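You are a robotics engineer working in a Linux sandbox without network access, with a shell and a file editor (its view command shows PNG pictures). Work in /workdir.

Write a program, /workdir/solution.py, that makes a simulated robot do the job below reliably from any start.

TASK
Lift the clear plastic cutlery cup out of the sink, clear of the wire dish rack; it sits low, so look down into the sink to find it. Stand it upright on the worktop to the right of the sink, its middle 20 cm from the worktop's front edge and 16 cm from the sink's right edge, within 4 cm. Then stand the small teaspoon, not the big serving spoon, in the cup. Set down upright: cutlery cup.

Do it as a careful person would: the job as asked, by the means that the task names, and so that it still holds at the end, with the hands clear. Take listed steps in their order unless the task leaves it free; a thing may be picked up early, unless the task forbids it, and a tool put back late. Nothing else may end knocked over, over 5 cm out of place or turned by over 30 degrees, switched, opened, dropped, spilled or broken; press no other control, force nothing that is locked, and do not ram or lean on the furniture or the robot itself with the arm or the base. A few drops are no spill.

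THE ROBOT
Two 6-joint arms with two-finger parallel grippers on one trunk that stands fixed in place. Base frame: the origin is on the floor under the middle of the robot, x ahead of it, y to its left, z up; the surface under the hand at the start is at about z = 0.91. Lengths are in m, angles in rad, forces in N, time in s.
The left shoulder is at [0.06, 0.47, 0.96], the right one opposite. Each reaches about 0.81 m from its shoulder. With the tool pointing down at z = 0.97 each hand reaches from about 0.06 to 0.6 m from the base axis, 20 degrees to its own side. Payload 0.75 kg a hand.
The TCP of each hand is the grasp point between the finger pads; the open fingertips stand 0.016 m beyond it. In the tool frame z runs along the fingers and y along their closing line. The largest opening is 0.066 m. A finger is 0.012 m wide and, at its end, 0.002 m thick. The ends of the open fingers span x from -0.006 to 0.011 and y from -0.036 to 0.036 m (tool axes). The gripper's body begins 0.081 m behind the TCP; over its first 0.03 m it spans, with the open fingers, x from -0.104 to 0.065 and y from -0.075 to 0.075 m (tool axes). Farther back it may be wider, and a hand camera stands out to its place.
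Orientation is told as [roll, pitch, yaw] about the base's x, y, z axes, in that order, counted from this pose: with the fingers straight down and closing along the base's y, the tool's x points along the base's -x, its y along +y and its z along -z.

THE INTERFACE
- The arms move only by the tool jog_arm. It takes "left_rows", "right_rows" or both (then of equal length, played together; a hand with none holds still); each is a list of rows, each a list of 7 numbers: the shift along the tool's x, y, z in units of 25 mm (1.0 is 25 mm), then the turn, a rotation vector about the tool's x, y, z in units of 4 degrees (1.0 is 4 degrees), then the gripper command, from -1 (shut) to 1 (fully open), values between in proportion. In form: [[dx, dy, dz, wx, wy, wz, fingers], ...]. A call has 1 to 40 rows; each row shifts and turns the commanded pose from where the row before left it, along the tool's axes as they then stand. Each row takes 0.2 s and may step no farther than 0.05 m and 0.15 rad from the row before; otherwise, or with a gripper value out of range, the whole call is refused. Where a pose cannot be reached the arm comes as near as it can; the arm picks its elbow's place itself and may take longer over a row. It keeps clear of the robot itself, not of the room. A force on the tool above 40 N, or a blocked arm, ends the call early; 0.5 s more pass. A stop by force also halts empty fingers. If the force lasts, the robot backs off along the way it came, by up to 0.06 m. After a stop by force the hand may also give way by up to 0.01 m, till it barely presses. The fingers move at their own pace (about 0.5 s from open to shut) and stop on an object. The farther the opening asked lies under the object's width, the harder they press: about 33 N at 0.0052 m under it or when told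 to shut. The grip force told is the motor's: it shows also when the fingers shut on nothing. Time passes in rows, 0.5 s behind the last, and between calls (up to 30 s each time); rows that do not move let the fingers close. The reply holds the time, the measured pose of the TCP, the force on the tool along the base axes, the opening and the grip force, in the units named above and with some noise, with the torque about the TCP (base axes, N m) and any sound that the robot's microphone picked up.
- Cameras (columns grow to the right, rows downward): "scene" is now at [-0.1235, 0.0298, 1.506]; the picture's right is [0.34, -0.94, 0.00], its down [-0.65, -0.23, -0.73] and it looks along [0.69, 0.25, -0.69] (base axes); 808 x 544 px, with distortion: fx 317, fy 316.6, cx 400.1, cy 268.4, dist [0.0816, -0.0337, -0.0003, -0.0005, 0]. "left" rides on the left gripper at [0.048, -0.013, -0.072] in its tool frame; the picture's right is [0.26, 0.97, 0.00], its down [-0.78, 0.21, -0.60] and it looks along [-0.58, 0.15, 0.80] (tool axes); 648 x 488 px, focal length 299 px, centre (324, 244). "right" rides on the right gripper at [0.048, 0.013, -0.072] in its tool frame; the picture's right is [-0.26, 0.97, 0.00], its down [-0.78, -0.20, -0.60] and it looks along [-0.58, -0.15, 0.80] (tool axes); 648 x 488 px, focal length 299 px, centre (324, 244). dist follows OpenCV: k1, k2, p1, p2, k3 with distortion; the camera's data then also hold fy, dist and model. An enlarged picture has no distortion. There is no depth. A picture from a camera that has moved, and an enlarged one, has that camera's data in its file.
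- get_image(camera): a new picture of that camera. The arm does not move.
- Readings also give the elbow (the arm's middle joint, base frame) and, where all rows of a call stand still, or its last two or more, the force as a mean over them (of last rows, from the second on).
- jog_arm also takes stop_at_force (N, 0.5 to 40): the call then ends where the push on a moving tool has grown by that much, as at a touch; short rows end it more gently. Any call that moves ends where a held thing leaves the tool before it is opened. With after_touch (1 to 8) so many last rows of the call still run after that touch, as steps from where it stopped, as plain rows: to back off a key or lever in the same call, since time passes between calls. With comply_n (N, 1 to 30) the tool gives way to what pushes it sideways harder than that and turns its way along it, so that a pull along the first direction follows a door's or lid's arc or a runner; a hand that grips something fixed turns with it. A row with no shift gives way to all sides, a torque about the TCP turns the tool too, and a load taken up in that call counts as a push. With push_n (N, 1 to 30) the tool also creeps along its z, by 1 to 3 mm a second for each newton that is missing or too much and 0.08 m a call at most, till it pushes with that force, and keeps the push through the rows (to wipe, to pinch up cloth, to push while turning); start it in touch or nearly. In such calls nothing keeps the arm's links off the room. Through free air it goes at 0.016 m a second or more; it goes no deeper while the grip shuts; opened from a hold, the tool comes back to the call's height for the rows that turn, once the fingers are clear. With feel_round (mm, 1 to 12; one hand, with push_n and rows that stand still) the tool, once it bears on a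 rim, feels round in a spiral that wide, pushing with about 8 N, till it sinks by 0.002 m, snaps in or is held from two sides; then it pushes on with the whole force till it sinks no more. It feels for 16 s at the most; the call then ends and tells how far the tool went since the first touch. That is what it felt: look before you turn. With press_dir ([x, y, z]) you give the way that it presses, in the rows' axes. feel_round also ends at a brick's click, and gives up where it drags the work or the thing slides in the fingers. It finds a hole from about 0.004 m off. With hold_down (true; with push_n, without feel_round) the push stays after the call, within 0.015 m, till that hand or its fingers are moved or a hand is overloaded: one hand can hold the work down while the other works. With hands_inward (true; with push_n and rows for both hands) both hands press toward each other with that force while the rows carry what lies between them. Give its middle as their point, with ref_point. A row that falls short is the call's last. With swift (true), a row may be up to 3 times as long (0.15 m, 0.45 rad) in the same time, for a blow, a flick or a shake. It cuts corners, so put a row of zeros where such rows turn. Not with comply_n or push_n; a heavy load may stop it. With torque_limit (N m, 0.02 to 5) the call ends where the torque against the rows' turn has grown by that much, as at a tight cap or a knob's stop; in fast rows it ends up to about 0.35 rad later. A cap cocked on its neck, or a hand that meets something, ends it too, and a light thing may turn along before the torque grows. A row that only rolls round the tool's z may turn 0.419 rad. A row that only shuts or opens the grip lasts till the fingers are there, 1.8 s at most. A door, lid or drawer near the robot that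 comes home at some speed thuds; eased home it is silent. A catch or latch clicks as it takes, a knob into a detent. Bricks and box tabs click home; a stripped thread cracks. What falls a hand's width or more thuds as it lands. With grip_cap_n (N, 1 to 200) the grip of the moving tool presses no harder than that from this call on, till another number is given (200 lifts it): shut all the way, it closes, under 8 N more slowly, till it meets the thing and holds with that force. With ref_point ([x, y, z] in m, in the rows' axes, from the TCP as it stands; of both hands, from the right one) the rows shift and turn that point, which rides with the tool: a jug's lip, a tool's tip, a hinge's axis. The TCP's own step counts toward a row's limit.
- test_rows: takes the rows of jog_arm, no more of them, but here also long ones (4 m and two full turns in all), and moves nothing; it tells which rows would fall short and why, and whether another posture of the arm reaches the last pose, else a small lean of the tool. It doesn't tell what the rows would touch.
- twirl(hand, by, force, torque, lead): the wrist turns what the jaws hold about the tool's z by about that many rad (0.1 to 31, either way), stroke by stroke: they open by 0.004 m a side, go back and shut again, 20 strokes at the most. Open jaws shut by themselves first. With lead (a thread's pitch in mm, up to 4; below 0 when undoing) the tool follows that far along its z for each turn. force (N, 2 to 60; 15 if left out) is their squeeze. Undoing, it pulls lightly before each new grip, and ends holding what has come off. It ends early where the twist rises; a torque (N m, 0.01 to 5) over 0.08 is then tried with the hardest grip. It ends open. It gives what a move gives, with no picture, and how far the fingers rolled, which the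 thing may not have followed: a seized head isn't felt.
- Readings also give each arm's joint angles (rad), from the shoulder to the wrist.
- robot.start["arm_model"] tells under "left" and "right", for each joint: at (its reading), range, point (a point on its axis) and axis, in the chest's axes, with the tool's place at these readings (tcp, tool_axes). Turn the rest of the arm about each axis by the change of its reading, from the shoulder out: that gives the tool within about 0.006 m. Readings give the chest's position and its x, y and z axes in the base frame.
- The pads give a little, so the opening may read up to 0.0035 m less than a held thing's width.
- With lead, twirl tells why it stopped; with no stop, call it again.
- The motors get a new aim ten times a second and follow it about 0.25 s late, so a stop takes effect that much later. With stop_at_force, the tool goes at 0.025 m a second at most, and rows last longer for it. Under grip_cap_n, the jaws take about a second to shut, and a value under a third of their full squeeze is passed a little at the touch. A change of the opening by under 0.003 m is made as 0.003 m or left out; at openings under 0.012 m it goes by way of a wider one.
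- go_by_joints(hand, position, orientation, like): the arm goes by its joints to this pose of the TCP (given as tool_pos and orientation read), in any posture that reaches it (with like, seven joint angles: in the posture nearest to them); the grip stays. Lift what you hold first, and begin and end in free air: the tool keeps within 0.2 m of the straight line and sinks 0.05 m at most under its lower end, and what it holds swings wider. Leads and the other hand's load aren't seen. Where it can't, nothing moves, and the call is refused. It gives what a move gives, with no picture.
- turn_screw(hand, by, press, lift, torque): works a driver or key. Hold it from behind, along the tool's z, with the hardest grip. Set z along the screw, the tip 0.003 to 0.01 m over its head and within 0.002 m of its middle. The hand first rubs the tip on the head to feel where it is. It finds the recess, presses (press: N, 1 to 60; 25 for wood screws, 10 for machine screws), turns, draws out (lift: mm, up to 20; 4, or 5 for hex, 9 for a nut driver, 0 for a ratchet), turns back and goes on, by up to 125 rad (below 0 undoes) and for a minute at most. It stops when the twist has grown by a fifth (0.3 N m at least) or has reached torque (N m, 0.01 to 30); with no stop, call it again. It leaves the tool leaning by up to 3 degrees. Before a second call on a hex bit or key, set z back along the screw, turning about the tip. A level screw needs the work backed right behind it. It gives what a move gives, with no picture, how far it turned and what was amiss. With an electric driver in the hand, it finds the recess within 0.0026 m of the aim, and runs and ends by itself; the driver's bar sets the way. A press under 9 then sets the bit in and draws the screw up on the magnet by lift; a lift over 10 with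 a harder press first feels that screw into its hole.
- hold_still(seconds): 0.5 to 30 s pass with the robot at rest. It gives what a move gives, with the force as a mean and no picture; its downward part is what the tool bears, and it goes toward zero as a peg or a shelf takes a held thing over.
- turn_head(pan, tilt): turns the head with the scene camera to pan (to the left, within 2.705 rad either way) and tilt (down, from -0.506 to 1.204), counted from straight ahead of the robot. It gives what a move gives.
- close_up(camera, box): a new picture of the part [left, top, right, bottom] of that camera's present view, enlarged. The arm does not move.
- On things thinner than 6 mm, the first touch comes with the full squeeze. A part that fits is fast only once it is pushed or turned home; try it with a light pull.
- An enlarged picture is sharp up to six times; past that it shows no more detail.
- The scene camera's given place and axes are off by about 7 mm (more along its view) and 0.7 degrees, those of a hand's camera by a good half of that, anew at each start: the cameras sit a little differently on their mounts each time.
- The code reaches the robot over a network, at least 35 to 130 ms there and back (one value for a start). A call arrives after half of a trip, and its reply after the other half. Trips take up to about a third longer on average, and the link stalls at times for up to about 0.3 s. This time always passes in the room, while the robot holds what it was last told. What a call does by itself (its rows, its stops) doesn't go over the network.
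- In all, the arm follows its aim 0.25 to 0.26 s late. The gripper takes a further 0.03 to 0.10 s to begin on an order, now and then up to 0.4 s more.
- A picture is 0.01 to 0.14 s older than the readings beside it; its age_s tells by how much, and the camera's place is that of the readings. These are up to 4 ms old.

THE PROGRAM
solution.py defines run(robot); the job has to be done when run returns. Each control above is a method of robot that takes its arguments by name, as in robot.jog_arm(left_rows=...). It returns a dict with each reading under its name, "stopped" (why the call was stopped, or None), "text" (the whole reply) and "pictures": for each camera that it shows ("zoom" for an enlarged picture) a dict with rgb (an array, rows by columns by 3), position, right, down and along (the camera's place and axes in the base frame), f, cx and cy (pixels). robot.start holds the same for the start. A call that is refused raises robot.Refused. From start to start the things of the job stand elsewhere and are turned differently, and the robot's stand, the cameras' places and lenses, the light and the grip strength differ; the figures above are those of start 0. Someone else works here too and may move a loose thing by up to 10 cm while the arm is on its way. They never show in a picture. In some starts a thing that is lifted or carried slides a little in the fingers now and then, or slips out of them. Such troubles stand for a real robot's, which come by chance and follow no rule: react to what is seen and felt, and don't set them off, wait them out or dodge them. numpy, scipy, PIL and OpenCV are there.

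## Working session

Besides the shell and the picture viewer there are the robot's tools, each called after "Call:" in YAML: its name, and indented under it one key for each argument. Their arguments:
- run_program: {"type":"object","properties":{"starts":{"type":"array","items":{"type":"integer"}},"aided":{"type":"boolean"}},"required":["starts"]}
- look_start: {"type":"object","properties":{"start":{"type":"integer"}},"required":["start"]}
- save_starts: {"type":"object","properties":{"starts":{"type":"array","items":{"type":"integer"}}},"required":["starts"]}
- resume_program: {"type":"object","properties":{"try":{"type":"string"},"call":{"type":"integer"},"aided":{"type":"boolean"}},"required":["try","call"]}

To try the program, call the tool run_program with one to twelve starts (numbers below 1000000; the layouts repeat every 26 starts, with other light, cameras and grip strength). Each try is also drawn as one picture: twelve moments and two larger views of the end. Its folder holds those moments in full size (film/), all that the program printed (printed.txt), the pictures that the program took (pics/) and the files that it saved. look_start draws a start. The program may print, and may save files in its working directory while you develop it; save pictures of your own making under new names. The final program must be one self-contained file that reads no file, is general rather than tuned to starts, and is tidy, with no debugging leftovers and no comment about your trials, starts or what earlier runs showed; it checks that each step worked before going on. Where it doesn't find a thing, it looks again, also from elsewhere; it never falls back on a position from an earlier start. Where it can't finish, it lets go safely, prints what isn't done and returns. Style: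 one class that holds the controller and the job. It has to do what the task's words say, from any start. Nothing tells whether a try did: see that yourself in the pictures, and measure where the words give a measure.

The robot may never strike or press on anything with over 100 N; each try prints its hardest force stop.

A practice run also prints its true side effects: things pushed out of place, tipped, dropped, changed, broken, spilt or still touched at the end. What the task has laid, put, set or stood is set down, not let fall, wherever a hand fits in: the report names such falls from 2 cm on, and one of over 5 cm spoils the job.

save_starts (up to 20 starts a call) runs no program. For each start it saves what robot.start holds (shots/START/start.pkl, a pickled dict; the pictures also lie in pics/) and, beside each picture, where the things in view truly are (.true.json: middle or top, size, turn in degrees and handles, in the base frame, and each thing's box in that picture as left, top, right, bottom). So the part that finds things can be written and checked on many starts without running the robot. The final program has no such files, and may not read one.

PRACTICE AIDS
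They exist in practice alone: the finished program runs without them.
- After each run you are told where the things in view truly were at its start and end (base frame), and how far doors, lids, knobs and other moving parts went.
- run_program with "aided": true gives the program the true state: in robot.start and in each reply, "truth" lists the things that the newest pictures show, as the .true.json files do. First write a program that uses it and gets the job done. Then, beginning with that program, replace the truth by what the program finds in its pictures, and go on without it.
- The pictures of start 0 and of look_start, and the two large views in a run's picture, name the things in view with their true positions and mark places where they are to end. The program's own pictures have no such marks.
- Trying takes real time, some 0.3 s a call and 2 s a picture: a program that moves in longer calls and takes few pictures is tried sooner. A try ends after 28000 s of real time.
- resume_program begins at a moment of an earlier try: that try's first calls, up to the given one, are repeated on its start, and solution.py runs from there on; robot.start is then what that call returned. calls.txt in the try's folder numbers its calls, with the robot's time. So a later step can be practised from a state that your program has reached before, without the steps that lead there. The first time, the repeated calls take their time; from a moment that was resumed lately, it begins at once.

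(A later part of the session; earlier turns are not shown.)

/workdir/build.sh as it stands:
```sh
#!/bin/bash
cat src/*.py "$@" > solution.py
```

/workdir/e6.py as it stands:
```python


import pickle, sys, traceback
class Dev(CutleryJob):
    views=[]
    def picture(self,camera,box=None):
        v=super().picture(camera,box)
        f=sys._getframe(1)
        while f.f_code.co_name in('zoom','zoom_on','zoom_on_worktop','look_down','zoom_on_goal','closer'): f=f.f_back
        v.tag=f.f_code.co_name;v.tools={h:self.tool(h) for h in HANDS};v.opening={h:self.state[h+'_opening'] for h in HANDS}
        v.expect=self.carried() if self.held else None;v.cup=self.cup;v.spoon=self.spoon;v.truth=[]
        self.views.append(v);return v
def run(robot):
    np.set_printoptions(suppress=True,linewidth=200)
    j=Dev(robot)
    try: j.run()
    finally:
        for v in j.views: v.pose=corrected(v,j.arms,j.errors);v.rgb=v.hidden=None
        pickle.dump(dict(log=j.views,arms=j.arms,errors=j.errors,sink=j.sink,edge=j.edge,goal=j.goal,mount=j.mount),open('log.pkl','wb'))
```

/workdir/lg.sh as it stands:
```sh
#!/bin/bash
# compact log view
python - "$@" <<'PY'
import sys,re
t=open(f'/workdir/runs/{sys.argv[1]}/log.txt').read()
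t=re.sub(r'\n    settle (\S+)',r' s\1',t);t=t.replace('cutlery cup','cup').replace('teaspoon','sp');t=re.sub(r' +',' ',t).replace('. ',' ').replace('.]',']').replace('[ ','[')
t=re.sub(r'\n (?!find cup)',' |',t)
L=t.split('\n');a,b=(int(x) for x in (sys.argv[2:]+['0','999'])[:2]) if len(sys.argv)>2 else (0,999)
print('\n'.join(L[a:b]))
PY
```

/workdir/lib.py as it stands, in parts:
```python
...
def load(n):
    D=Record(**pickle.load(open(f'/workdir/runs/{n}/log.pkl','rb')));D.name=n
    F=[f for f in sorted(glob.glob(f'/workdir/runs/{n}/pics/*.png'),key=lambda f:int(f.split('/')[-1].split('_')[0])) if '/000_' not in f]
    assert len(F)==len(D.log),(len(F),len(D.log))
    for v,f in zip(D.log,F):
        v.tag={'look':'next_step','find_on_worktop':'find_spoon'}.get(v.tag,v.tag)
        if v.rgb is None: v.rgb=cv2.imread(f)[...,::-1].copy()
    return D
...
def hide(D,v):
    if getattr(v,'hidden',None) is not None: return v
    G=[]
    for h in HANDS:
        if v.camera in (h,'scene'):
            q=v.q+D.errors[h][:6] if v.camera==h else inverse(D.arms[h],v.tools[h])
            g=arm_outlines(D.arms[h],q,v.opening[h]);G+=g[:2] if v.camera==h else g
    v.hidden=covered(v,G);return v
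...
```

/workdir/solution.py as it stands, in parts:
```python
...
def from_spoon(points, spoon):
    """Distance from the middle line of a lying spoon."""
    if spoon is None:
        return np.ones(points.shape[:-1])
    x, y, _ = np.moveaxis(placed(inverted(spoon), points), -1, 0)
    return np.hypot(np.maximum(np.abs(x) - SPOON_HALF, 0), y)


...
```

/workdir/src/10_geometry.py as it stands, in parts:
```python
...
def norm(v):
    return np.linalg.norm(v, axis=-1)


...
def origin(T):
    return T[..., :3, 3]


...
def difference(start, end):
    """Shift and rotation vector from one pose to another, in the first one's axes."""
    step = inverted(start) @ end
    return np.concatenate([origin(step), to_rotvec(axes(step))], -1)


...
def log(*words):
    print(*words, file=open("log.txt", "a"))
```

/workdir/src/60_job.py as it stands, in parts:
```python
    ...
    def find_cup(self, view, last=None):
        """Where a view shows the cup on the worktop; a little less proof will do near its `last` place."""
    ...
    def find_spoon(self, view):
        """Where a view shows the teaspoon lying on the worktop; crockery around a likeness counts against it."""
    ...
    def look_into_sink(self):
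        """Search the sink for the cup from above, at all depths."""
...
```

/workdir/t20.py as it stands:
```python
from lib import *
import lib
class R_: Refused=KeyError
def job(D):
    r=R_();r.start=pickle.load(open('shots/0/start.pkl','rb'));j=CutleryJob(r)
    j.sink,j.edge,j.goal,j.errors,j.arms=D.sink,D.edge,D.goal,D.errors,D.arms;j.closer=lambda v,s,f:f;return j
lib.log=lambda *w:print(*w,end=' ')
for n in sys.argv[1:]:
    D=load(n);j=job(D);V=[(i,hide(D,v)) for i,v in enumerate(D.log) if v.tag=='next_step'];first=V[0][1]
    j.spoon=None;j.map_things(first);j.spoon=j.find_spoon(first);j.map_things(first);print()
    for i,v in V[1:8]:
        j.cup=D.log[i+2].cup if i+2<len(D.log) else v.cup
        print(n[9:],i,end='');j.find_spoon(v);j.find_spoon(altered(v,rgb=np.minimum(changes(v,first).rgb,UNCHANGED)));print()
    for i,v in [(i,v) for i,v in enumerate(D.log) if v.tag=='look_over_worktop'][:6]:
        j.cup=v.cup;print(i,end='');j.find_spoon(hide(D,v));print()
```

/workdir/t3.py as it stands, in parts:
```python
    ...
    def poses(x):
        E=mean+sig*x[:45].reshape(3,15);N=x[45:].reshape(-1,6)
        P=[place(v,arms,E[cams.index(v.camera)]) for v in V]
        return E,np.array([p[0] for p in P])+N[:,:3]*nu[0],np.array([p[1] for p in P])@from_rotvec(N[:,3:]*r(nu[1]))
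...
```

```bash
cd /workdir && cat > t30.py <<'E'
exec(open('t20.py').read().split('lib.log=')[0])
import os
lib.log=lambda *w:None
names=sorted(os.path.basename(os.path.dirname(f)) for f in glob.glob('runs/01[02489]*/log.pkl'))[int(sys.argv[1])::2]
for n in names:
    D=load(n);j=job(D);o=n[9:]+':'
    for i,v in enumerate(D.log[:45]):
        later=[u for u in D.log[i+1:] if u.tag=='hover']
        if not later: break
        def cmp(T,U):
            if T is None or U is None: return '' if T is None and U is None else ' %d:%s'%(i,'lost' if T is None else 'NEW%s'%origin(T).round(2))
            d=difference(T,U);return '.' if norm(d[:3])<.012 and norm(d[3:])<.15 else ' %d:%s'%(i,(d*[1e3,1e3,1e3,57,57,57]).round())
        cup,sp=later[0].cup,later[0].spoon
        if v.tag=='look_into_sink':
            j.look_down=lambda *a:hide(D,v);j.park=lambda h:0;o+=' K'+cmp(j.look_into_sink(),cup)
        if v.tag=='next_step':
            on=cup if cup is not None and origin(cup)[2]>.9 else None
            o+=' C'+cmp(j.find_cup(hide(D,v)),on);j.cup=on;o+=' S'+cmp(j.find_spoon(v),sp)
    print(o,flush=True)
E
(OMP_NUM_THREADS=1 python t30.py 0 > t30_0.txt 2>&1 &) ; (OMP_NUM_THREADS=1 python t30.py 1 > t30_1.txt 2>&1 &); sleep 575; cat t30_0.txt t30_1.txt | sed 's/  */ /g'
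```

```text
52: C S. C S. K. C. S. C. S.
55: C S. C S. C S. K. C. S.
57: C S. K. C. S. C. S.
69: C S. K. C. S. C. S.
71: C S. K. C. S. C. S.
73: C S. K. C. S. C. S.
75: C S. C S. C S. K. C. S. C. S.
77: C S. K. C. S. C. S. C. S.
86: C S. K. C. S. C. S. C. S.
131: C S. C S 15:lost C S. C S. K. C. S. C. S.
149: C S. K. C. S. C. S.
167: C S. K. C S. K. C. S. C. S. C. S.
286: C S. C S. K. C. S. C. S. C. S.
292: C S. C S. K. C. S. C. S. C. S 37:lost C. S 42:lost
297: C S. K. C S. K. C. S. C. S.
305: C S. K. C. S. C. S. C. S.
312: C S. C S. K. C. S. C. S.
315: C S. C S. K. C. S.
54: C S. C S. K. C. S. C. S.
56: C S. C S. K. C. S. C. S.
58: C S. C S. K. C. S. C. S.
70: C S. C S. K. C. S. C. S.
72: C S. K. C. S. C. S.
74: C S. K. C. S. C. S. C. S.
76: C S. C S. K. C. S. C. S. C. S.
79: C S. C S. K. C. S. C. S.
88: C S. C S. C S. K. C. S. C. S.
140: C S. C S. K. C. S. C. S. C. S.
158: C S. C S. K. C. S. C. S.
176: C S. K. C. S. C. S. C. S.
289: C S. C S. K. C. S.
295: C S. C S. C S. C S. K. C. S.
300: C S. K. C. S. C. S. C. S.
308: C S. K. C. S. C. S. C. S.
313: C S. C S. C S. K. C. S. C. S.
317: C S. K. C. S. C. S. C. S.
```

```bash
cd /workdir; cat > e8.py <<'E'


class Forced(Dev):
    def __init__(self,robot):
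        super().__init__(robot);g=self.spoon_grasps;self.steep=np.abs(g.poses[:,1,2])>.45;self.steep&=np.abs(np.arctan2(g.poses[:,1,2],-g.poses[:,2,2]))>.6
        self.forced=0
    def plan_spoon(self,cup):
        if 'nostage' in FORCE and cup is not self.cup and not self.cup_asides and from_spoon(origin(cup),self.spoon)>.06: return Record(ease=-1,final=True)
        if 'cant' in FORCE and self.forced<2:
            g=self.spoon_grasps;real=self.eases
            def eases(grasps,poses,raised,cup=None):
                e=real(grasps,poses,raised,cup)
                return np.where(self.steep,e,-1) if poses is self.spoon else e
            self.eases=eases;p=super().plan_spoon(cup);del self.eases
            if p.ease>0: self.forced+=1;return p
        return super().plan_spoon(cup)
Dev=Forced
E
echo "FORCE='cant'" > force.py; ./build.sh e6.py e8.py force.py
```

```text
(no output)
```

Call:
run_program:
  starts: [365,366,379,387]
  aided: true

```text
start 365: the program ran to its end; ended at 388 s after 240 calls; force stops 0; side effects: none; picture: runs/022_start365/film.png
truly, at the start (base frame, m): cutlery cup middle [0.468, 0.162, 0.709], turned -95.0 degrees; teaspoon middle [0.547, -0.088, 0.917], turned 108.0 degrees; dishwasher power button middle [0.292, -0.205, 0.771], slid to -0.0 (shut 0.0, open 0.002); dishwasher program dial middle [0.283, -0.265, 0.777], turned to 0.0 degrees (shut 0.0, open 240.0); green mug middle [0.601, -0.246, 0.955], turned -120.0 degrees
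truly, at the end (base frame, m): cutlery cup middle [0.456, -0.092, 0.964], turned -39.0 degrees; right worktop top [0.58, -0.63, 0.91], turned -90.0 degrees; teaspoon middle [0.46, -0.065, 0.978], turned -133.0 degrees; cutlery cup top [0.452, -0.086, 0.914], turned -35.0 degrees; dishwasher start button middle [0.292, -0.545, 0.771], slid to -0.0 (shut 0.0, open 0.002); side plate middle [0.65, -0.65, 0.92], turned -90.0 degrees; cream bowl middle [0.64, -0.41, 0.932], turned -90.0 degrees
truly, parts that move: dishwasher power button slides from 0 (shut) to 2 (open) mm: -0 at the start, -0 to -0 on the way, -0 at the end; dishwasher program dial turns from 0 (shut) to 240 (open) degrees: 0 at the start, 0 to 0 on the way, 0 at the end; dishwasher start button slides from 0 (shut) to 2 (open) mm: -0 at the start, -0 to -0 on the way, -0 at the end; disposer button slides from 0 (shut) to 5 (open) mm: -0 at the start, -0 to -0 on the way, -0 at the end; tap lever turns from 0 (shut) to 30 (open) degrees: -0 at the start, -0 to -0 on the way, -0 at the end; temperature collar turns from 0 (shut) to 90 (open) degrees: -0 at the start, -0 to -0 on the way, -0 at the end; right sink cupboard door turns from 0 (shut) to 108 (open) degrees: 0 at the start, 0 to 0 on the way, 0 at the end
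Setback: the fingers missed the teaspoon
Done: the cutlery cup stands in its place with the teaspoon in it.

start 366: the program ran to its end; ended at 330 s after 225 calls; force stops 0; side effects: none; picture: runs/022_start366/film.png
truly, at the start (base frame, m): cutlery cup middle [0.518, 0.112, 0.709], turned -95.0 degrees; right worktop top [0.63, -0.68, 0.91], turned -90.0 degrees; teaspoon middle [0.558, -0.156, 0.917], turned -29.0 degrees; dishwasher power button middle [0.342, -0.255, 0.771], slid to -0.0 (shut 0.0, open 0.002); dishwasher program dial middle [0.333, -0.315, 0.777], turned to 0.0 degrees (shut 0.0, open 240.0)
truly, at the end (base frame, m): cutlery cup middle [0.498, -0.123, 0.964], turned 130.0 degrees; right worktop top [0.63, -0.68, 0.91], turned -90.0 degrees; teaspoon middle [0.517, -0.115, 0.976], turned -122.0 degrees; dishwasher start button middle [0.342, -0.595, 0.771], slid to -0.0 (shut 0.0, open 0.002)
truly, parts that move: dishwasher power button slides from 0 (shut) to 2 (open) mm: -0 at the start, -0 to -0 on the way, -0 at the end; dishwasher program dial turns from 0 (shut) to 240 (open) degrees: 0 at the start, 0 to 0 on the way, 0 at the end; dishwasher start button slides from 0 (shut) to 2 (open) mm: -0 at the start, -0 to -0 on the way, -0 at the end; disposer button slides from 0 (shut) to 5 (open) mm: -0 at the start, -0 to -0 on the way, -0 at the end; tap lever turns from 0 (shut) to 30 (open) degrees: -0 at the start, -0 to -0 on the way, -0 at the end; right sink cupboard door turns from 0 (shut) to 108 (open) degrees: 0 at the start, 0 to 0 on the way, 0 at the end
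Done: the cutlery cup stands in its place with the teaspoon in it.

start 379: the program ran to its end; ended at 366 s after 251 calls; force stops 0; side effects: none; picture: runs/022_start379/film.png
truly, at the start (base frame, m): cutlery cup middle [0.518, 0.212, 0.709], turned -95.0 degrees; right worktop top [0.63, -0.58, 0.91], turned -90.0 degrees; teaspoon middle [0.508, -0.123, 0.917], turned 105.0 degrees; dishwasher power button middle [0.342, -0.155, 0.771], slid to -0.0 (shut 0.0, open 0.002); dishwasher program dial middle [0.333, -0.215, 0.777], turned to 0.0 degrees (shut 0.0, open 240.0); green mug middle [0.651, -0.196, 0.955], turned -120.0 degrees
truly, at the end (base frame, m): cutlery cup middle [0.505, -0.047, 0.964], turned -30.0 degrees; right worktop top [0.63, -0.58, 0.91], turned -90.0 degrees; teaspoon middle [0.502, -0.019, 0.977], turned -120.0 degrees; dishwasher start button middle [0.342, -0.495, 0.771], slid to -0.0 (shut 0.0, open 0.002)
truly, parts that move: dishwasher power button slides from 0 (shut) to 2 (open) mm: -0 at the start, -0 to -0 on the way, -0 at the end; dishwasher program dial turns from 0 (shut) to 240 (open) degrees: 0 at the start, 0 to 0 on the way, 0 at the end; dishwasher start button slides from 0 (shut) to 2 (open) mm: -0 at the start, -0 to -0 on the way, -0 at the end; disposer button slides from 0 (shut) to 5 (open) mm: -0 at the start, -0 to -0 on the way, -0 at the end; tap lever turns from 0 (shut) to 30 (open) degrees: -0 at the start, -0 to -0 on the way, -0 at the end; right sink cupboard door turns from 0 (shut) to 108 (open) degrees: 0 at the start, 0 to 0 on the way, 0 at the end
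Setback: the fingers missed the teaspoon
Done: the cutlery cup stands in its place with the teaspoon in it.

start 387: the program ran to its end; ended at 347 s after 236 calls; force stops 0; side effects: none; picture: runs/022_start387/film.png
truly, at the start (base frame, m): cutlery cup middle [0.568, 0.262, 0.709], turned -95.0 degrees; teaspoon middle [0.521, -0.019, 0.917], turned -151.0 degrees; dishwasher power button middle [0.392, -0.105, 0.771], slid to -0.0 (shut 0.0, open 0.002); dishwasher program dial middle [0.383, -0.165, 0.777], turned to 0.0 degrees (shut 0.0, open 240.0)
truly, at the end (base frame, m): cutlery cup middle [0.555, 0.004, 0.964], turned -29.0 degrees; right worktop top [0.68, -0.53, 0.91], turned -90.0 degrees; teaspoon middle [0.555, 0.03, 0.977], turned -114.0 degrees; cutlery cup top [0.55, 0.01, 0.914], turned -25.0 degrees; dishwasher start button middle [0.392, -0.445, 0.771], slid to -0.0 (shut 0.0, open 0.002); serving spoon middle [0.47, -0.858, 0.916], turned -90.0 degrees
truly, parts that move: dishwasher power button slides from 0 (shut) to 2 (open) mm: -0 at the start, -0 to -0 on the way, -0 at the end; dishwasher program dial turns from 0 (shut) to 240 (open) degrees: 0 at the start, 0 to 0 on the way, 0 at the end; dishwasher start button slides from 0 (shut) to 2 (open) mm: -0 at the start, -0 to -0 on the way, -0 at the end; disposer button slides from 0 (shut) to 5 (open) mm: -0 at the start, -0 to -0 on the way, -0 at the end; right sink cupboard door turns from 0 (shut) to 108 (open) degrees: 0 at the start, 0 to 0 on the way, 0 at the end; tap lever turns from 0 (shut) to 30 (open) degrees: -0 at the start, -0 to -0 on the way, -0 at the end
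Setback: the teaspoon is no longer where it was
Done: the cutlery cup stands in its place with the teaspoon in it.
```

```bash
cd /workdir && for s in 365 366 379 387; do echo "== $s"; ./lg.sh 022_start$s | grep -v "^CUP\|^edges\|^match\|^goal" | sed 's/ find cup[^|]*|//' | cut -c1-330 | head -9; done
```

```text
== 365
find sp scene 1.14 0.02 [0.551 -0.097 0.912] 104
SPOON right 0.42 False 81 [[0.0, -0.643, -0.766], [0.001, 0.007, 0.021]] [0.432 -0.28 0.91 ] t 54 |hover 1.23 0.89 [0 0 0 -9 -1 4] s-1.8 s-2.6 s-1.1 s-0.6 s1.9 |table [-0.6 -1.5 2 ] |shut 0.0017 |carry 1.00 0 s-1.6 s-1.2 s-1.0 s-0.3 s0.2 s0.9 s2.3 |down [-0.6 3.3 0 ]
find sp scene 1.06 0.01 [0.432 -0.28 0.91 ] -163
SPOON right 0.42 False 82 [[0.0, 0.643, -0.766], [0.009, -0.007, 0.021]] [0.432 -0.28 0.91 ] t 108 |hover 0.92 0.82 [-4 -1 1 4 -1 -4] s-0.2 s-1.2 s-0.8 s0.6 s2.3 s3.6 |table [-0.3 0.2 0.8] |shut 0.0000
SETBACK the fingers missed the sp
find sp scene 1.09 0.01 [0.431 -0.282 0.91 ] -168
SPOON right 0.75 False 71 [[0.0, 0.0, -1.0], [0.001, 0.0, 0.016]] [0.432 -0.28 0.91 ] t 151 |hover 1.32 0.90 [-2 0 0 -12 0 -2] s-0.5 s0.5 s-0.5 s-0.4 s1.1 s2.6 s3.8 |table [0.7 0.3 0 ] |shut 0.0043 |carry 1.00 0 s0.1 s0.2 s0.3 s0.1 s0.0 s1.5 s3.0 |down [-0.1 -0.8 0.8]
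find sp scene 1.21 0.01 [0.425 -0.282 0.911] -2 |sink 0.64 0.70 [0.482 0.165 0.659]
find sp scene 1.20 0.01 [0.425 -0.282 0.911] -2
== 366
find sp scene 1.17 0.01 [0.556 -0.151 0.91 ] -29
SPOON right 0.42 False 83 [[0.0, 0.643, -0.766], [0.001, -0.007, 0.021]] [0.484 -0.383 0.91 ] t 49 |hover 1.00 0.87 [5 -2 -0 6 -1 0] s0.1 s1.3 s-0.3 s0.2 s0.4 s2.2 s3.3 s5.2 |table [-1.4 2.4 0.6] |shut 0.0020 |carry 1.00 0 s0.1 s0.4 s0.2 s0.7 s1.0 s0.4 s1.5 |down [0.1 -1.5 -0.1]
find sp scene 1.30 0.02 [0.483 -0.382 0.91 ] -130
SPOON right 0.42 False 83 [[0.0, 0.643, -0.766], [0.001, -0.007, 0.021]] [0.484 -0.383 0.91 ] t 112 |hover 1.34 0.88 [1 -0 -2 -3 1 0] s1.0 s2.1 s1.0 s1.9 s3.9 s4.6 |table [-0.3 -1 0.5] |shut 0.0020 |carry 1.00 0 s-0.5 s0.1 s0.3 s-0.4 s0.2 s0.9 s2.4 |down [-0.5 0.2 -0.6]
find sp scene 1.15 0.00 [0.48 -0.378 0.912] -133 |sink 0.67 0.68 [0.522 0.126 0.66 ]
find sp scene 1.15 0.00 [0.481 -0.378 0.912] -133
find sp scene 1.13 0.00 [0.48 -0.379 0.913] -132
SPOON right 0.58 True 8 [[0.259, 0.0, -0.966], [-0.04, 0.0, 0.018]] [0.519 -0.112 0.98 ] t 272 |hover 1.26 1.00 [0 0 1 14 0 -2] s0.8 s-0.1 s0.8 s0.9 s0.2 s0.8 s0.8 s1.4 s3.2 |table [-0.2 -0.6 0.2] |shut 0.0073 |carry 0.70 1 |cup below 0.40 0.90 [-0 -0 -0 0 -0 0] |held spoon 1.05 0.81 [-0 0 -1 3 1 0] |carry 0.73 1 |in [0.5 2.4 1.
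stands 1.00
== 379
find sp scene 1.44 0.01 [0.509 -0.12 0.91 ] 103
SPOON right 0.42 False 80 [[0.0, -0.643, -0.766], [0.009, 0.007, 0.021]] [0.512 -0.255 0.91 ] t 52 |hover 1.48 0.82 [1 -0 -0 -3 0 0] s-0.2 s-0.4 s-0.8 s-0.0 s1.4 s2.7 s4.5 |table [-0.3 -2.1 1.3] |shut 0.0016 |carry 1.00 0 s-0.2 s0.6 s1.4 s1.3 s1.3 s1.8 s2.5 |down [1.4 -2.2 0.5]
find sp scene 1.45 0.01 [0.507 -0.261 0.91 ] 103
SPOON right 0.31 False 67 [[-0.259, -0.621, -0.74], [0.005, 0.009, 0.022]] [0.482 -0.255 0.91 ] t 110 |hover 1.64 0.88 [1 -2 -0 3 0 -0] s-0.2 s0.0 s-0.4 s-0.9 s0.5 s1.7 s3.4 |table [1.8 -0.8 0.6] |shut 0.0000
SETBACK the fingers missed the sp
find sp scene 1.30 0.11 [0.587 -0.284 0.91 ] 104
SPOON right 0.51 False 76 [[0.0, -0.469, -0.883], [0.009, 0.004, 0.02]] [0.512 -0.285 0.91 ] t 143 |hover 1.42 0.83 [2 -1 -1 15 1 -3] s0.9 s1.9 s2.3 s2.2 s2.1 s2.2 s3.8 s5.0 |table [-0.4 -1.2 0.4] |shut 0.0016 |carry 1.00 0 s-0.4 s-0.4 s-0.5 s-0.5 s-2.0 s-0.2 s1.4 |down [0.9 -1.9 -0.5]
find sp scene 1.45 0.14 [0.505 -0.286 0.909] 69 |sink 0.74 0.74 [0.522 0.226 0.657]
find sp scene 1.45 0.14 [0.505 -0.287 0.909] 69
== 387
find sp scene 1.41 0.03 [0.513 -0.019 0.91 ] -150
SPOON right 0.06 False 67 [[-0.259, -0.621, -0.74], [0.005, 0.009, 0.022]] [0.553 -0.177 0.91 ] t 51 |hover 1.29 1.00 [-45 19 -0 11 1 6]
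SETBACK the sp is no longer where it was
find sp scene 1.35 0.03 [0.563 -0.009 0.91 ] -147
SPOON right 0.61 False 29 [[-0.707, 0.0, -0.707], [0.005, 0.0, 0.017]] [0.494 -0.237 0.91 ] t 74 |hover 1.28 1.00 [-1 -1 0 -16 -0 -1] s0.5 s-0.6 s0.0 s1.6 s1.7 s1.2 s1.5 s0.6 s1.1 |table [-1.5 1.6 1.5] |shut 0.0048 |carry 0.74 0 s0.9 s0.0 s0.0 s0.3 s1.4 s1.6 s2.9 |down [2.4 -1.7 0.8]
find sp scene 1.53 0.01 [0.496 -0.24 0.91 ] 118
SPOON right 0.31 False 94 [[0.259, -0.621, -0.74], [0.005, 0.009, 0.022]] [0.524 -0.237 0.91 ] t 129 |hover 1.43 0.86 [3 0 -1 -13 1 -1] s0.0 s-1.2 s-0.6 s-0.3 s1.4 s3.2 |table [2.2 -0.2 0.9] |shut 0.0016 |carry 0.76 0 s-1.0 s-0.9 s-1.0 s-1.7 s-0.2 s0.2 s1.3 |down [-0.2 0.3 -0 ]
find sp scene 1.46 0.00 [0.517 -0.236 0.911] 71 |sink 0.75 0.75 [0.565 0.272 0.658]
find sp scene 1.45 0.00 [0.517 -0.236 0.911] 71
```

```bash
cd /workdir; echo "FORCE='nostage'" > force.py; ./build.sh e6.py e8.py force.py
```

```text
(no output)
```

Call:
run_program:
  starts: [391,392,405,394,408]
  aided: true

```text
start 391: the program ran to its end; ended at 963 s after 560 calls; force stops 0; side effects: none; picture: runs/023_start391/film.png
truly, at the start (base frame, m): cutlery cup middle [0.468, 0.162, 0.709], turned -95.0 degrees; teaspoon middle [0.547, -0.088, 0.917], turned 108.0 degrees; dishwasher power button middle [0.292, -0.205, 0.771], slid to -0.0 (shut 0.0, open 0.002); dishwasher program dial middle [0.283, -0.265, 0.777], turned to 0.0 degrees (shut 0.0, open 240.0); green mug middle [0.601, -0.246, 0.955], turned -120.0 degrees
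truly, at the end (base frame, m): cutlery cup middle [0.463, -0.074, 0.964], turned 101.0 degrees; right worktop top [0.58, -0.63, 0.91], turned -90.0 degrees; teaspoon middle [0.547, -0.088, 0.917], turned 108.0 degrees; cutlery cup top [0.462, -0.082, 0.914], turned 106.0 degrees; dishwasher start button middle [0.292, -0.545, 0.771], slid to -0.0 (shut 0.0, open 0.002); side plate middle [0.65, -0.65, 0.92], turned -90.0 degrees; cream bowl middle [0.64, -0.41, 0.932], turned -90.0 degrees
truly, parts that move: dishwasher power button slides from 0 (shut) to 2 (open) mm: -0 at the start, -0 to -0 on the way, -0 at the end; dishwasher program dial turns from 0 (shut) to 240 (open) degrees: 0 at the start, 0 to 0 on the way, 0 at the end; dishwasher start button slides from 0 (shut) to 2 (open) mm: -0 at the start, -0 to -0 on the way, -0 at the end; disposer button slides from 0 (shut) to 5 (open) mm: -0 at the start, -0 to -0 on the way, -0 at the end; tap lever turns from 0 (shut) to 30 (open) degrees: -0 at the start, -0 to -0 on the way, -0 at the end; right sink cupboard door turns from 0 (shut) to 108 (open) degrees: 0 at the start, 0 to 0 on the way, 0 at the end
Setback: the hand cameras show too little of the worktop
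Setback: the cutlery cup is no longer where it was
Setback: no arm can take the teaspoon
Setback: no arm can take the teaspoon
Setback: no arm can take the teaspoon
Setback: no arm can take the teaspoon
Setback: no arm can take the teaspoon
Setback: no arm can take the teaspoon
Setback: no arm can take the teaspoon
Setback: no arm can take the teaspoon
Setback: no arm can take the teaspoon
Setback: no arm can take the teaspoon
Not done: standing the teaspoon in the cup.

start 392: the program ran to its end; ended at 316 s after 205 calls; force stops 0; side effects: none; picture: runs/023_start392/film.png
truly, at the start (base frame, m): cutlery cup middle [0.518, 0.112, 0.709], turned -95.0 degrees; right worktop top [0.63, -0.68, 0.91], turned -90.0 degrees; teaspoon middle [0.558, -0.156, 0.917], turned -29.0 degrees; dishwasher power button middle [0.342, -0.255, 0.771], slid to -0.0 (shut 0.0, open 0.002); dishwasher program dial middle [0.333, -0.315, 0.777], turned to 0.0 degrees (shut 0.0, open 240.0)
truly, at the end (base frame, m): cutlery cup middle [0.498, -0.12, 0.964], turned 129.0 degrees; right worktop top [0.63, -0.68, 0.91], turned -90.0 degrees; teaspoon middle [0.518, -0.111, 0.977], turned -139.0 degrees; cutlery cup top [0.501, -0.127, 0.914], turned 134.0 degrees; dishwasher start button middle [0.342, -0.595, 0.771], slid to -0.0 (shut 0.0, open 0.002)
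truly, parts that move: dishwasher power button slides from 0 (shut) to 2 (open) mm: -0 at the start, -0 to -0 on the way, -0 at the end; dishwasher program dial turns from 0 (shut) to 240 (open) degrees: 0 at the start, 0 to 0 on the way, 0 at the end; dishwasher start button slides from 0 (shut) to 2 (open) mm: -0 at the start, -0 to -0 on the way, -0 at the end; disposer button slides from 0 (shut) to 5 (open) mm: -0 at the start, -0 to -0 on the way, -0 at the end; tap lever turns from 0 (shut) to 30 (open) degrees: -0 at the start, -0 to -0 on the way, -0 at the end; right sink cupboard door turns from 0 (shut) to 108 (open) degrees: 0 at the start, 0 to 0 on the way, 0 at the end
Setback: the teaspoon did not get to its place
Done: the cutlery cup stands in its place with the teaspoon in it.

start 405: the program ran to its end; ended at 341 s after 219 calls; force stops 0; side effects: none; picture: runs/023_start405/film.png
truly, at the start (base frame, m): cutlery cup middle [0.518, 0.212, 0.709], turned -95.0 degrees; right worktop top [0.63, -0.58, 0.91], turned -90.0 degrees; teaspoon middle [0.508, -0.123, 0.917], turned 105.0 degrees; dishwasher power button middle [0.342, -0.155, 0.771], slid to -0.0 (shut 0.0, open 0.002); dishwasher program dial middle [0.333, -0.215, 0.777], turned to 0.0 degrees (shut 0.0, open 240.0); green mug middle [0.651, -0.196, 0.955], turned -120.0 degrees
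truly, at the end (base frame, m): cutlery cup middle [0.503, -0.047, 0.964], turned -30.0 degrees; right worktop top [0.63, -0.58, 0.91], turned -90.0 degrees; teaspoon middle [0.504, -0.02, 0.978], turned -119.0 degrees; dishwasher start button middle [0.342, -0.495, 0.771], slid to -0.0 (shut 0.0, open 0.002)
truly, parts that move: dishwasher power button slides from 0 (shut) to 2 (open) mm: -0 at the start, -0 to -0 on the way, -0 at the end; dishwasher program dial turns from 0 (shut) to 240 (open) degrees: 0 at the start, 0 to 0 on the way, 0 at the end; dishwasher start button slides from 0 (shut) to 2 (open) mm: -0 at the start, -0 to -0 on the way, -0 at the end; disposer button slides from 0 (shut) to 5 (open) mm: -0 at the start, -0 to -0 on the way, -0 at the end; tap lever turns from 0 (shut) to 30 (open) degrees: -0 at the start, -0 to -0 on the way, -0 at the end; right sink cupboard door turns from 0 (shut) to 108 (open) degrees: 0 at the start, 0 to 0 on the way, 0 at the end
Setback: the teaspoon did not come up
Done: the cutlery cup stands in its place with the teaspoon in it.

start 394: the program ran to its end; ended at 513 s after 348 calls; force stops 0; side effects: none; picture: runs/023_start394/film.png
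truly, at the start (base frame, m): cutlery cup middle [0.468, 0.162, 0.709], turned -95.0 degrees; teaspoon middle [0.381, -0.114, 0.917], turned -146.0 degrees; cutlery cup top [0.471, 0.169, 0.66], turned -90.0 degrees; dishwasher power button middle [0.292, -0.205, 0.771], slid to -0.0 (shut 0.0, open 0.002); dishwasher program dial middle [0.283, -0.265, 0.777], turned to 0.0 degrees (shut 0.0, open 240.0); green mug middle [0.601, -0.246, 0.955], turned -120.0 degrees
truly, at the end (base frame, m): cutlery cup middle [0.461, -0.099, 0.964], turned -41.0 degrees; right worktop top [0.58, -0.63, 0.91], turned -90.0 degrees; teaspoon middle [0.48, -0.088, 0.97], turned 180.0 degrees; dishwasher start button middle [0.292, -0.545, 0.771], slid to -0.0 (shut 0.0, open 0.002); side plate middle [0.65, -0.65, 0.92], turned -90.0 degrees; cream bowl middle [0.64, -0.41, 0.932], turned -90.0 degrees
truly, parts that move: dishwasher power button slides from 0 (shut) to 2 (open) mm: -0 at the start, -0 to -0 on the way, -0 at the end; dishwasher program dial turns from 0 (shut) to 240 (open) degrees: 0 at the start, 0 to 0 on the way, 0 at the end; dishwasher start button slides from 0 (shut) to 2 (open) mm: -0 at the start, -0 to -0 on the way, -0 at the end; disposer button slides from 0 (shut) to 5 (open) mm: -0 at the start, -0 to -0 on the way, -0 at the end; tap lever turns from 0 (shut) to 30 (open) degrees: -0 at the start, -0 to -0 on the way, -0 at the end; temperature collar turns from 0 (shut) to 90 (open) degrees: -0 at the start, -0 to -0 on the way, -0 at the end; right sink cupboard door turns from 0 (shut) to 108 (open) degrees: 0 at the start, 0 to 0 on the way, 0 at the end
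Setback: the teaspoon is no longer where it was
Setback: the teaspoon did not come up
Setback: the teaspoon did not come up
Done: the cutlery cup stands in its place with the teaspoon in it.

start 408: the program ran to its end; ended at 276 s after 185 calls; force stops 0; side effects: none; picture: runs/023_start408/film.png
truly, at the start (base frame, m): cutlery cup middle [0.568, 0.262, 0.709], turned -95.0 degrees; right worktop top [0.68, -0.53, 0.91], turned -90.0 degrees; teaspoon middle [0.55, -0.114, 0.917], turned -171.0 degrees; dishwasher power button middle [0.392, -0.105, 0.771], slid to -0.0 (shut 0.0, open 0.002); dishwasher program dial middle [0.383, -0.165, 0.777], turned to 0.0 degrees (shut 0.0, open 240.0)
truly, at the end (base frame, m): cutlery cup middle [0.557, 0.002, 0.964], turned -20.0 degrees; right worktop top [0.68, -0.53, 0.91], turned -90.0 degrees; teaspoon middle [0.551, 0.03, 0.978], turned -108.0 degrees; dishwasher start button middle [0.392, -0.445, 0.771], slid to -0.0 (shut 0.0, open 0.002); serving spoon middle [0.47, -0.858, 0.916], turned -90.0 degrees
truly, parts that move: dishwasher power button slides from 0 (shut) to 2 (open) mm: -0 at the start, -0 to -0 on the way, -0 at the end; dishwasher program dial turns from 0 (shut) to 240 (open) degrees: 0 at the start, 0 to 0 on the way, 0 at the end; dishwasher start button slides from 0 (shut) to 2 (open) mm: -0 at the start, -0 to -0 on the way, -0 at the end; disposer button slides from 0 (shut) to 5 (open) mm: -0 at the start, -0 to -0 on the way, -0 at the end; tap lever turns from 0 (shut) to 30 (open) degrees: -0 at the start, -0 to -0 on the way, -0 at the end; right sink cupboard door turns from 0 (shut) to 108 (open) degrees: 0 at the start, 0 to 0 on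 the way, 0 at the end
Done: the cutlery cup stands in its place with the teaspoon in it.
```

```bash
cd /workdir && for s in 391 392 405 394 408; do echo "== $s"; ./lg.sh 023_start$s | grep -v "^edges\|^match\|^goal" | sed 's/|hover.*|down/../' | cut -c1-300 | tail -n +2; done
```

```text
== 391
 find cup scene 0.30 [0.496 -0.213 0.91 ] -14 |find sp scene 1.16 0.03 [0.545 -0.09 0.91 ] 106 |sink 0.69 0.67 [0.485 0.179 0.657]
CUP left 0.97 False 14 [0.323 0.005 0.91 ] t 116 .. [-1.4 -1 0.1]
 find cup scene 0.59 [0.313 0.006 0.91 ] -29 |find sp scene 1.15 0.03 [0.546 -0.089 0.91 ] 106
CUP right 0.98 True 35 [0.462 -0.085 0.91 ] t 164 |hover 0.56 0.84 [82 -21 -2 -0 0 7]
SETBACK the cup is no longer where it was
 find cup scene 0.62 [0.375 -0.051 0.909] -22 |find sp scene 0.71 0.22 [0.555 -0.176 0.912] 100 |find sp right 1.36 0.03 [0.545 -0.087 0.91 ] 107
CUP right 0.95 True 32 [0.462 -0.085 0.91 ] t 201 .. [0.7 -0.1 -1 ]
 find cup scene 0.53 [0.459 -0.085 0.911] -130 |find sp scene 0.27 0.00 [0.557 0.006 0.91 ] -152 |find sp right 0.71 0.28 [0.558 -0.181 0.912] 102 |find sp left 0.72 0.00 [0.556 -0.075 0.91 ] 110
CUP right 0.99 False 36 [0.352 -0.325 0.91 ] t 286 .. [0.9 -0.7 -0.4]
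 find cup scene 0.55 [0.348 -0.322 0.912] 0 |find sp scene 1.16 0.03 [0.546 -0.09 0.91 ] 106
CUP right 0.99 True 40 [0.462 -0.085 0.91 ] t 335 .. [0.6 1.3 0.8]
 find cup scene 0.54 [0.459 -0.085 0.909] -169 |find sp scene 0.29 0.01 [0.495 -0.022 0.91 ] -175 |find sp right 0.65 0.12 [0.567 -0.174 0.911] -78 |find sp left 0.68 0.00 [0.557 -0.076 0.91 ] 110
CUP right 0.99 False 40 [0.352 -0.325 0.91 ] t 415 .. [0.1 1.2 -0.5]
 find cup scene 0.54 [0.345 -0.321 0.912] 0 |find sp scene 1.16 0.03 [0.546 -0.09 0.91 ] 106
CUP right 0.99 True 40 [0.462 -0.085 0.91 ] t 460 .. [0.8 -1.9 -2.6]
 find cup scene 0.55 [0.461 -0.087 0.909] -170 |find sp scene 0.34 0.02 [0.508 -0.023 0.91 ] -179 |find sp right 0.71 0.25 [0.558 -0.185 0.912] 102 |find sp left 0.72 0.00 [0.557 -0.076 0.91 ] 111
CUP right 0.99 False 40 [0.352 -0.325 0.91 ] t 544 .. [-0.3 -0.5 -4.2]
 find cup scene 0.54 [0.346 -0.322 0.912] 1 |find sp scene 1.16 0.03 [0.545 -0.089 0.91 ] 107
CUP right 0.99 True 40 [0.462 -0.085 0.91 ] t 591 .. [-0 1.7 1.6]
 find cup scene 0.53 [0.457 -0.085 0.91 ] -169 |find sp scene 0.33 0.01 [0.495 -0.022 0.91 ] -175 |find sp right 0.63 0.13 [0.569 -0.172 0.911] -76 |find sp left 0.74 0.00 [0.557 -0.076 0.909] 110
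SETBACK no arm can take the sp
 find cup scene 0.53 [0.457 -0.085 0.91 ] -169 |find sp scene 0.49 0.12 [0.555 -0.247 0.91 ] -120 |find sp right 0.54 0.02 [0.548 -0.095 0.911] 107 |find sp left 0.75 0.00 [0.557 -0.075 0.91 ] 110
SETBACK no arm can take the sp
 find cup scene 0.53 [0.457 -0.085 0.909] -169 |find sp scene 0.30 0.00 [0.495 -0.022 0.91 ] -175 |find sp right 0.71 0.27 [0.558 -0.181 0.911] 102 |find sp left 0.73 0.00 [0.555 -0.076 0.91 ] 111
SETBACK no arm can take the sp
 find cup scene 0.54 [0.457 -0.085 0.909] -169 |find sp scene 0.55 0.13 [0.549 -0.245 0.91 ] -126 |find sp right 0.67 0.14 [0.569 -0.174 0.911] -77 |find sp left 0.75 0.00 [0.557 -0.076 0.91 ] 110
SETBACK no arm can take the sp
 find cup scene 0.54 [0.457 -0.085 0.91 ] -169 |find sp scene 0.32 0.01 [0.494 -0.023 0.91 ] -175 |find sp right 0.55 0.03 [0.549 -0.095 0.91 ] 106 |find sp left 0.75 0.00 [0.557 -0.075 0.91 ] 110
SETBACK no arm can take the sp
 find cup scene 0.53 [0.457 -0.085 0.91 ] -169 |find sp scene 0.32 0.01 [0.494 -0.023 0.91 ] -175 |find sp right 0.70 0.27 [0.558 -0.181 0.911] 102 |find sp left 0.81 0.00 [0.553 -0.074 0.91 ] 112
SETBACK no arm can take the sp
 find cup scene 0.54 [0.457 -0.085 0.909] -169 |find sp scene 0.31 0.01 [0.493 -0.023 0.91 ] -175 |find sp right 0.70 0.25 [0.558 -0.185 0.912] 102 |find sp left 0.80 0.00 [0.554 -0.077 0.91 ] 111
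SETBACK no arm can take the sp
 find cup scene 0.54 [0.457 -0.085 0.91 ] -169 |find sp scene 0.34 0.00 [0.495 -0.023 0.91 ] -175 |find sp right 0.71 0.27 [0.559 -0.181 0.911] 102 |find sp left 0.76 0.00 [0.554 -0.075 0.91 ] 113
SETBACK no arm can take the sp
 find cup scene 0.54 [0.457 -0.085 0.91 ] -169 |find sp scene 0.50 0.12 [0.555 -0.247 0.91 ] -120 |find sp right 0.66 0.12 [0.567 -0.175 0.911] -78 |find sp left 0.79 0.00 [0.553 -0.072 0.911] 114
SETBACK no arm can take the sp
 find cup scene 0.53 [0.457 -0.085 0.91 ] -169 |find sp scene 0.51 0.11 [0.555 -0.247 0.91 ] -120 |find sp right 0.72 0.27 [0.558 -0.181 0.911] 103 |find sp left 0.78 0.00 [0.557 -0.076 0.91 ] 110
SETBACK no arm can take the sp

== 392
SPOON right 0.66 False 89 [[0.259, 0.234, -0.937], [-0.001, -0.002, 0.019]] [0.483 -0.323 0.91 ] t 49 |hover 1.23 0.88 [4 1 -1 -5 -1 -1] s-2.2 s-1.9 s-0.3 s1.2 s1.2 s4.0 |table [-0.2 0.1 1.1] |shut 0.0042 |carry 1.00 0
STOPPED stopped in row 12 (right hand): the held thing left the tool; the commanded pose is now the measured one
SETBACK the sp did not get to its place
 find cup scene 0.31 [0.549 -0.255 0.91 ] -16 |find sp scene 1.21 0.04 [0.511 -0.157 0.911] -47
SPOON right 0.67 False 74 [[0.0, 0.242, -0.97], [0.009, -0.002, 0.019]] [0.483 -0.323 0.91 ] t 102 .. [0.5 1.8 0.2]
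 find cup scene 0.31 [0.549 -0.253 0.911] -17 |find sp scene 1.37 0.07 [0.484 -0.318 0.91 ] -2 |sink 0.74 0.73 [0.521 0.127 0.659]
CUP left 0.43 False 14 [0.362 0.046 0.91 ] t 163 .. [1.4 1.8 6.3]
 find cup scene 0.70 [0.365 0.046 0.91 ] -30 |find sp scene 1.38 0.07 [0.484 -0.317 0.911] -2
CUP right 0.91 True 31 [0.503 -0.133 0.91 ] t 206 .. [1.9 -0.5 -1.6]
 find cup scene 0.60 [0.5 -0.127 0.91 ] -140 |find sp scene 1.38 0.08 [0.485 -0.318 0.91 ] -2
SPOON right 0.68 True 11 [[0.5, 0.0, -0.866], [-0.05, 0.0, 0.015]] [0.519 -0.112 0.98 ] t 255 |hover 1.33 0.68 [-6 -1 -2 0 0 -1] s0.3 s0.3 s-1.1 s0.2 s2.0 s3.5 |table [2 -1.4 0.4] |shut 0.0076 |carry 0.93 0 |cup below 0.57 0.90 [-0 0 -0 -1 -1 0] |held spoon 1.17 0.79 [7 0 -4 5 1 -0] |carry 1.00 0 |i
 find cup scene 0.54 [0.499 -0.128 0.91 ] -140 |stands 0.85

== 405
SPOON right 0.75 False 99 [[0.5, 0.0, -0.866], [-0.001, 0.0, 0.015]] [0.512 -0.223 0.91 ] t 56 |hover 1.39 0.94 [-3 0 -1 -2 -1 2] s-1.3 s-2.0 s-2.6 s-3.2 s-1.7 s-2.0 s-2.1 s-1.0 s0.7 |table [0 0.7 0.4] |shut 0.0047
STOPPED stopped in row 3 (right hand): the held thing left the tool; the commanded pose is now the measured one
SETBACK the sp did not come up
 find cup scene 0.28 [0.549 -0.165 0.91 ] -7 |find sp scene 1.05 0.02 [0.514 -0.133 0.911] 102
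SPOON right 0.75 False 98 [[0.5, 0.0, -0.866], [0.006, 0.0, 0.018]] [0.512 -0.223 0.91 ] t 107 .. [0.7 -0.1 -0.3]
 find cup scene 0.27 [0.55 -0.168 0.91 ] -9 |find sp scene 1.35 0.05 [0.509 -0.223 0.91 ] 1 |sink 0.74 0.72 [0.52 0.227 0.658]
CUP left 0.83 False 12 [0.391 0.027 0.91 ] t 182 .. [-2 -0.6 -3.5]
 find cup scene 0.57 [0.383 0.025 0.912] 30 |find sp scene 1.35 0.04 [0.508 -0.223 0.91 ] 1
CUP left 0.83 True 50 [0.501 -0.033 0.91 ] t 231 .. [-0.9 -0.8 -2.8]
 find cup scene 0.51 [0.492 -0.034 0.911] 60 |find sp scene 1.33 0.05 [0.509 -0.223 0.91 ] 1
SPOON right 0.75 True 10 [[0.5, 0.0, -0.866], [-0.044, 0.0, 0.018]] [0.5 -0.02 0.983] t 282 |hover 1.13 1.00 [2 -1 0 2 -0 -0] s-0.1 s-0.3 s-0.5 s-0.8 s0.5 s1.3 s2.5 s4.1 |table [1.3 0 0.3] |shut 0.0072 |carry 0.98 36 |cup below 0.42 0.92 [2 -5 -0 0 -0 0] |held spoon 1.15 0.82 [-2 1 -2 2 1 0] |carry 
 find cup scene 0.45 [0.492 -0.034 0.911] 61 |stands 0.64

== 394
SPOON right 0.75 False 71 [[0.0, 0.0, -1.0], [0.001, 0.0, 0.016]] [0.424 -0.276 0.91 ] t 53 .. [0.5 -1.6 -1.1]
 find cup scene 0.27 [0.49 -0.214 0.911] -14 |find sp scene 0.93 0.01 [0.418 -0.279 0.911] -1 |sink 0.68 0.66 [0.468 0.172 0.654]
CUP left 0.95 False 10 [0.335 0.005 0.91 ] t 129 .. [-0.3 -1.2 -7.6]
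 find cup scene 0.53 [0.333 0.004 0.91 ] 71 |find sp scene 0.93 0.01 [0.418 -0.279 0.911] -1
CUP right 0.95 True 16 [0.445 -0.086 0.91 ] t 185 .. [1 -0.5 -0.2]
 find cup scene 0.50 [0.444 -0.088 0.911] 50 |find sp scene 0.91 0.01 [0.417 -0.279 0.911] -1
SPOON right 0.68 True 11 [[0.5, 0.0, -0.866], [-0.05, 0.0, 0.015]] [0.46 -0.069 0.98 ] t 231 |hover 0.97 0.71 [13 87 -1 12 -4 -27]
SETBACK the sp is no longer where it was
 find cup scene 0.48 [0.445 -0.088 0.911] 50 |stands 0.08 |find sp scene 0.87 0.03 [0.431 -0.192 0.911] -27
SPOON right 0.42 False 79 [[0.0, 0.469, -0.883], [0.001, -0.004, 0.02]] [0.424 -0.276 0.91 ] t 258 |hover 1.43 0.87 [0 -1 -1 11 -2 -0] s0.1 s0.1 s-0.2 s-0.8 s0.3 s1.9 s3.2 s4.2 |table [-0.3 1.6 -1.3] |shut 0.0046
STOPPED stopped in row 5 (right hand): the held thing left the tool; the commanded pose is now the measured one
SETBACK the sp did not come up
 find cup scene 0.48 [0.445 -0.088 0.911] 50 |stands 0.07 |find sp scene 0.86 0.02 [0.423 -0.187 0.912] -32
SPOON right 0.41 False 65 [[-0.259, 0.453, -0.853], [0.004, -0.005, 0.022]] [0.423 -0.306 0.91 ] t 303 .. [-1.4 2.7 -0.1]
 find cup scene 0.49 [0.445 -0.088 0.91 ] 50 |stands 0.07 |find sp scene 1.10 0.00 [0.415 -0.3 0.912] -69
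SPOON right 0.75 False 70 [[0.0, 0.0, -1.0], [0.009, 0.0, 0.016]] [0.423 -0.306 0.91 ] t 359 .. [0.6 0.5 1.1]
 find cup scene 0.49 [0.445 -0.088 0.911] 50 |stands 0.08 |find sp scene 0.88 0.01 [0.415 -0.304 0.911] -3
SPOON right 0.72 True 10 [[0.5, 0.0, -0.866], [-0.044, 0.0, 0.018]] [0.455 -0.066 0.98 ] t 411 |hover 0.84 1.00 [3 3 0 -1 -2 1] s0.7 s0.0 s0.0 s-0.4 s0.6 s0.9 s2.5 s3.9 |table [1.7 0.7 -0.8] |shut 0.0074
STOPPED stopped in row 3 (right hand): the held thing left the tool; the commanded pose is now the measured one
SETBACK the sp did not come up
 find cup scene 0.49 [0.445 -0.088 0.911] 50 |stands 0.07 |find sp scene 0.96 0.01 [0.403 -0.296 0.911] -5
SPOON right 0.56 True 11 [[0.5, 0.0, -0.866], [-0.05, 0.0, 0.015]] [0.461 -0.069 0.98 ] t 448 |hover 1.13 0.55 [3 3 -0 -4 -0 3] s-0.9 s-1.4 s-1.2 s-1.5 s-0.7 s0.7 s2.0 s3.4 |table [1.3 0.3 0.4] |shut 0.0071 |carry 0.96 12 |cup below 0.45 0.92 [0 -1 0 1 0 1] |held spoon 1.14 0.87 [2 -6 -1 -89 4 4] |c
 find cup scene 0.41 [0.445 -0.088 0.911] 49 |stands 1.00

== 408
CUP left 0.44 False 14 [0.44 0.074 0.91 ] t 68 .. [0.6 2.6 -2.8]
 find cup scene 0.54 [0.437 0.076 0.912] 1 |find sp scene 1.46 0.03 [0.549 -0.114 0.91 ] -171
CUP left 0.83 True 50 [0.55 0.013 0.91 ] t 114 .. [-0.6 -3.5 -1.4]
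 find cup scene 0.52 [0.544 0.009 0.91 ] 69 |find sp scene 1.45 0.03 [0.549 -0.114 0.91 ] -171
SPOON right 0.63 False 45 [[-0.5, -0.21, -0.84], [0.006, 0.002, 0.021]] [0.528 -0.296 0.91 ] t 167 .. [-0.7 1 -0.2]
 find cup scene 0.52 [0.544 0.009 0.91 ] 69 |find sp scene 1.45 0.00 [0.527 -0.293 0.91 ] 91
SPOON right 0.57 True 8 [[0.259, 0.0, -0.966], [-0.04, 0.0, 0.018]] [0.55 0.025 0.983] t 216 |hover 1.50 1.00 [-0 -1 0 -2 -1 1] s0.6 s0.6 s1.0 s0.6 s0.6 s1.6 s3.1 s4.7 |table [-0.1 -2.2 1.6] |shut 0.0074 |carry 0.68 36 |cup below 0.51 0.91 [0 -0 -0 0 0 0] |held spoon 1.23 0.82 [2 -1 -1 -3 -1 -0] |ca
 find cup scene 0.48 [0.544 0.009 0.91 ] 69 |stands 0.90
```

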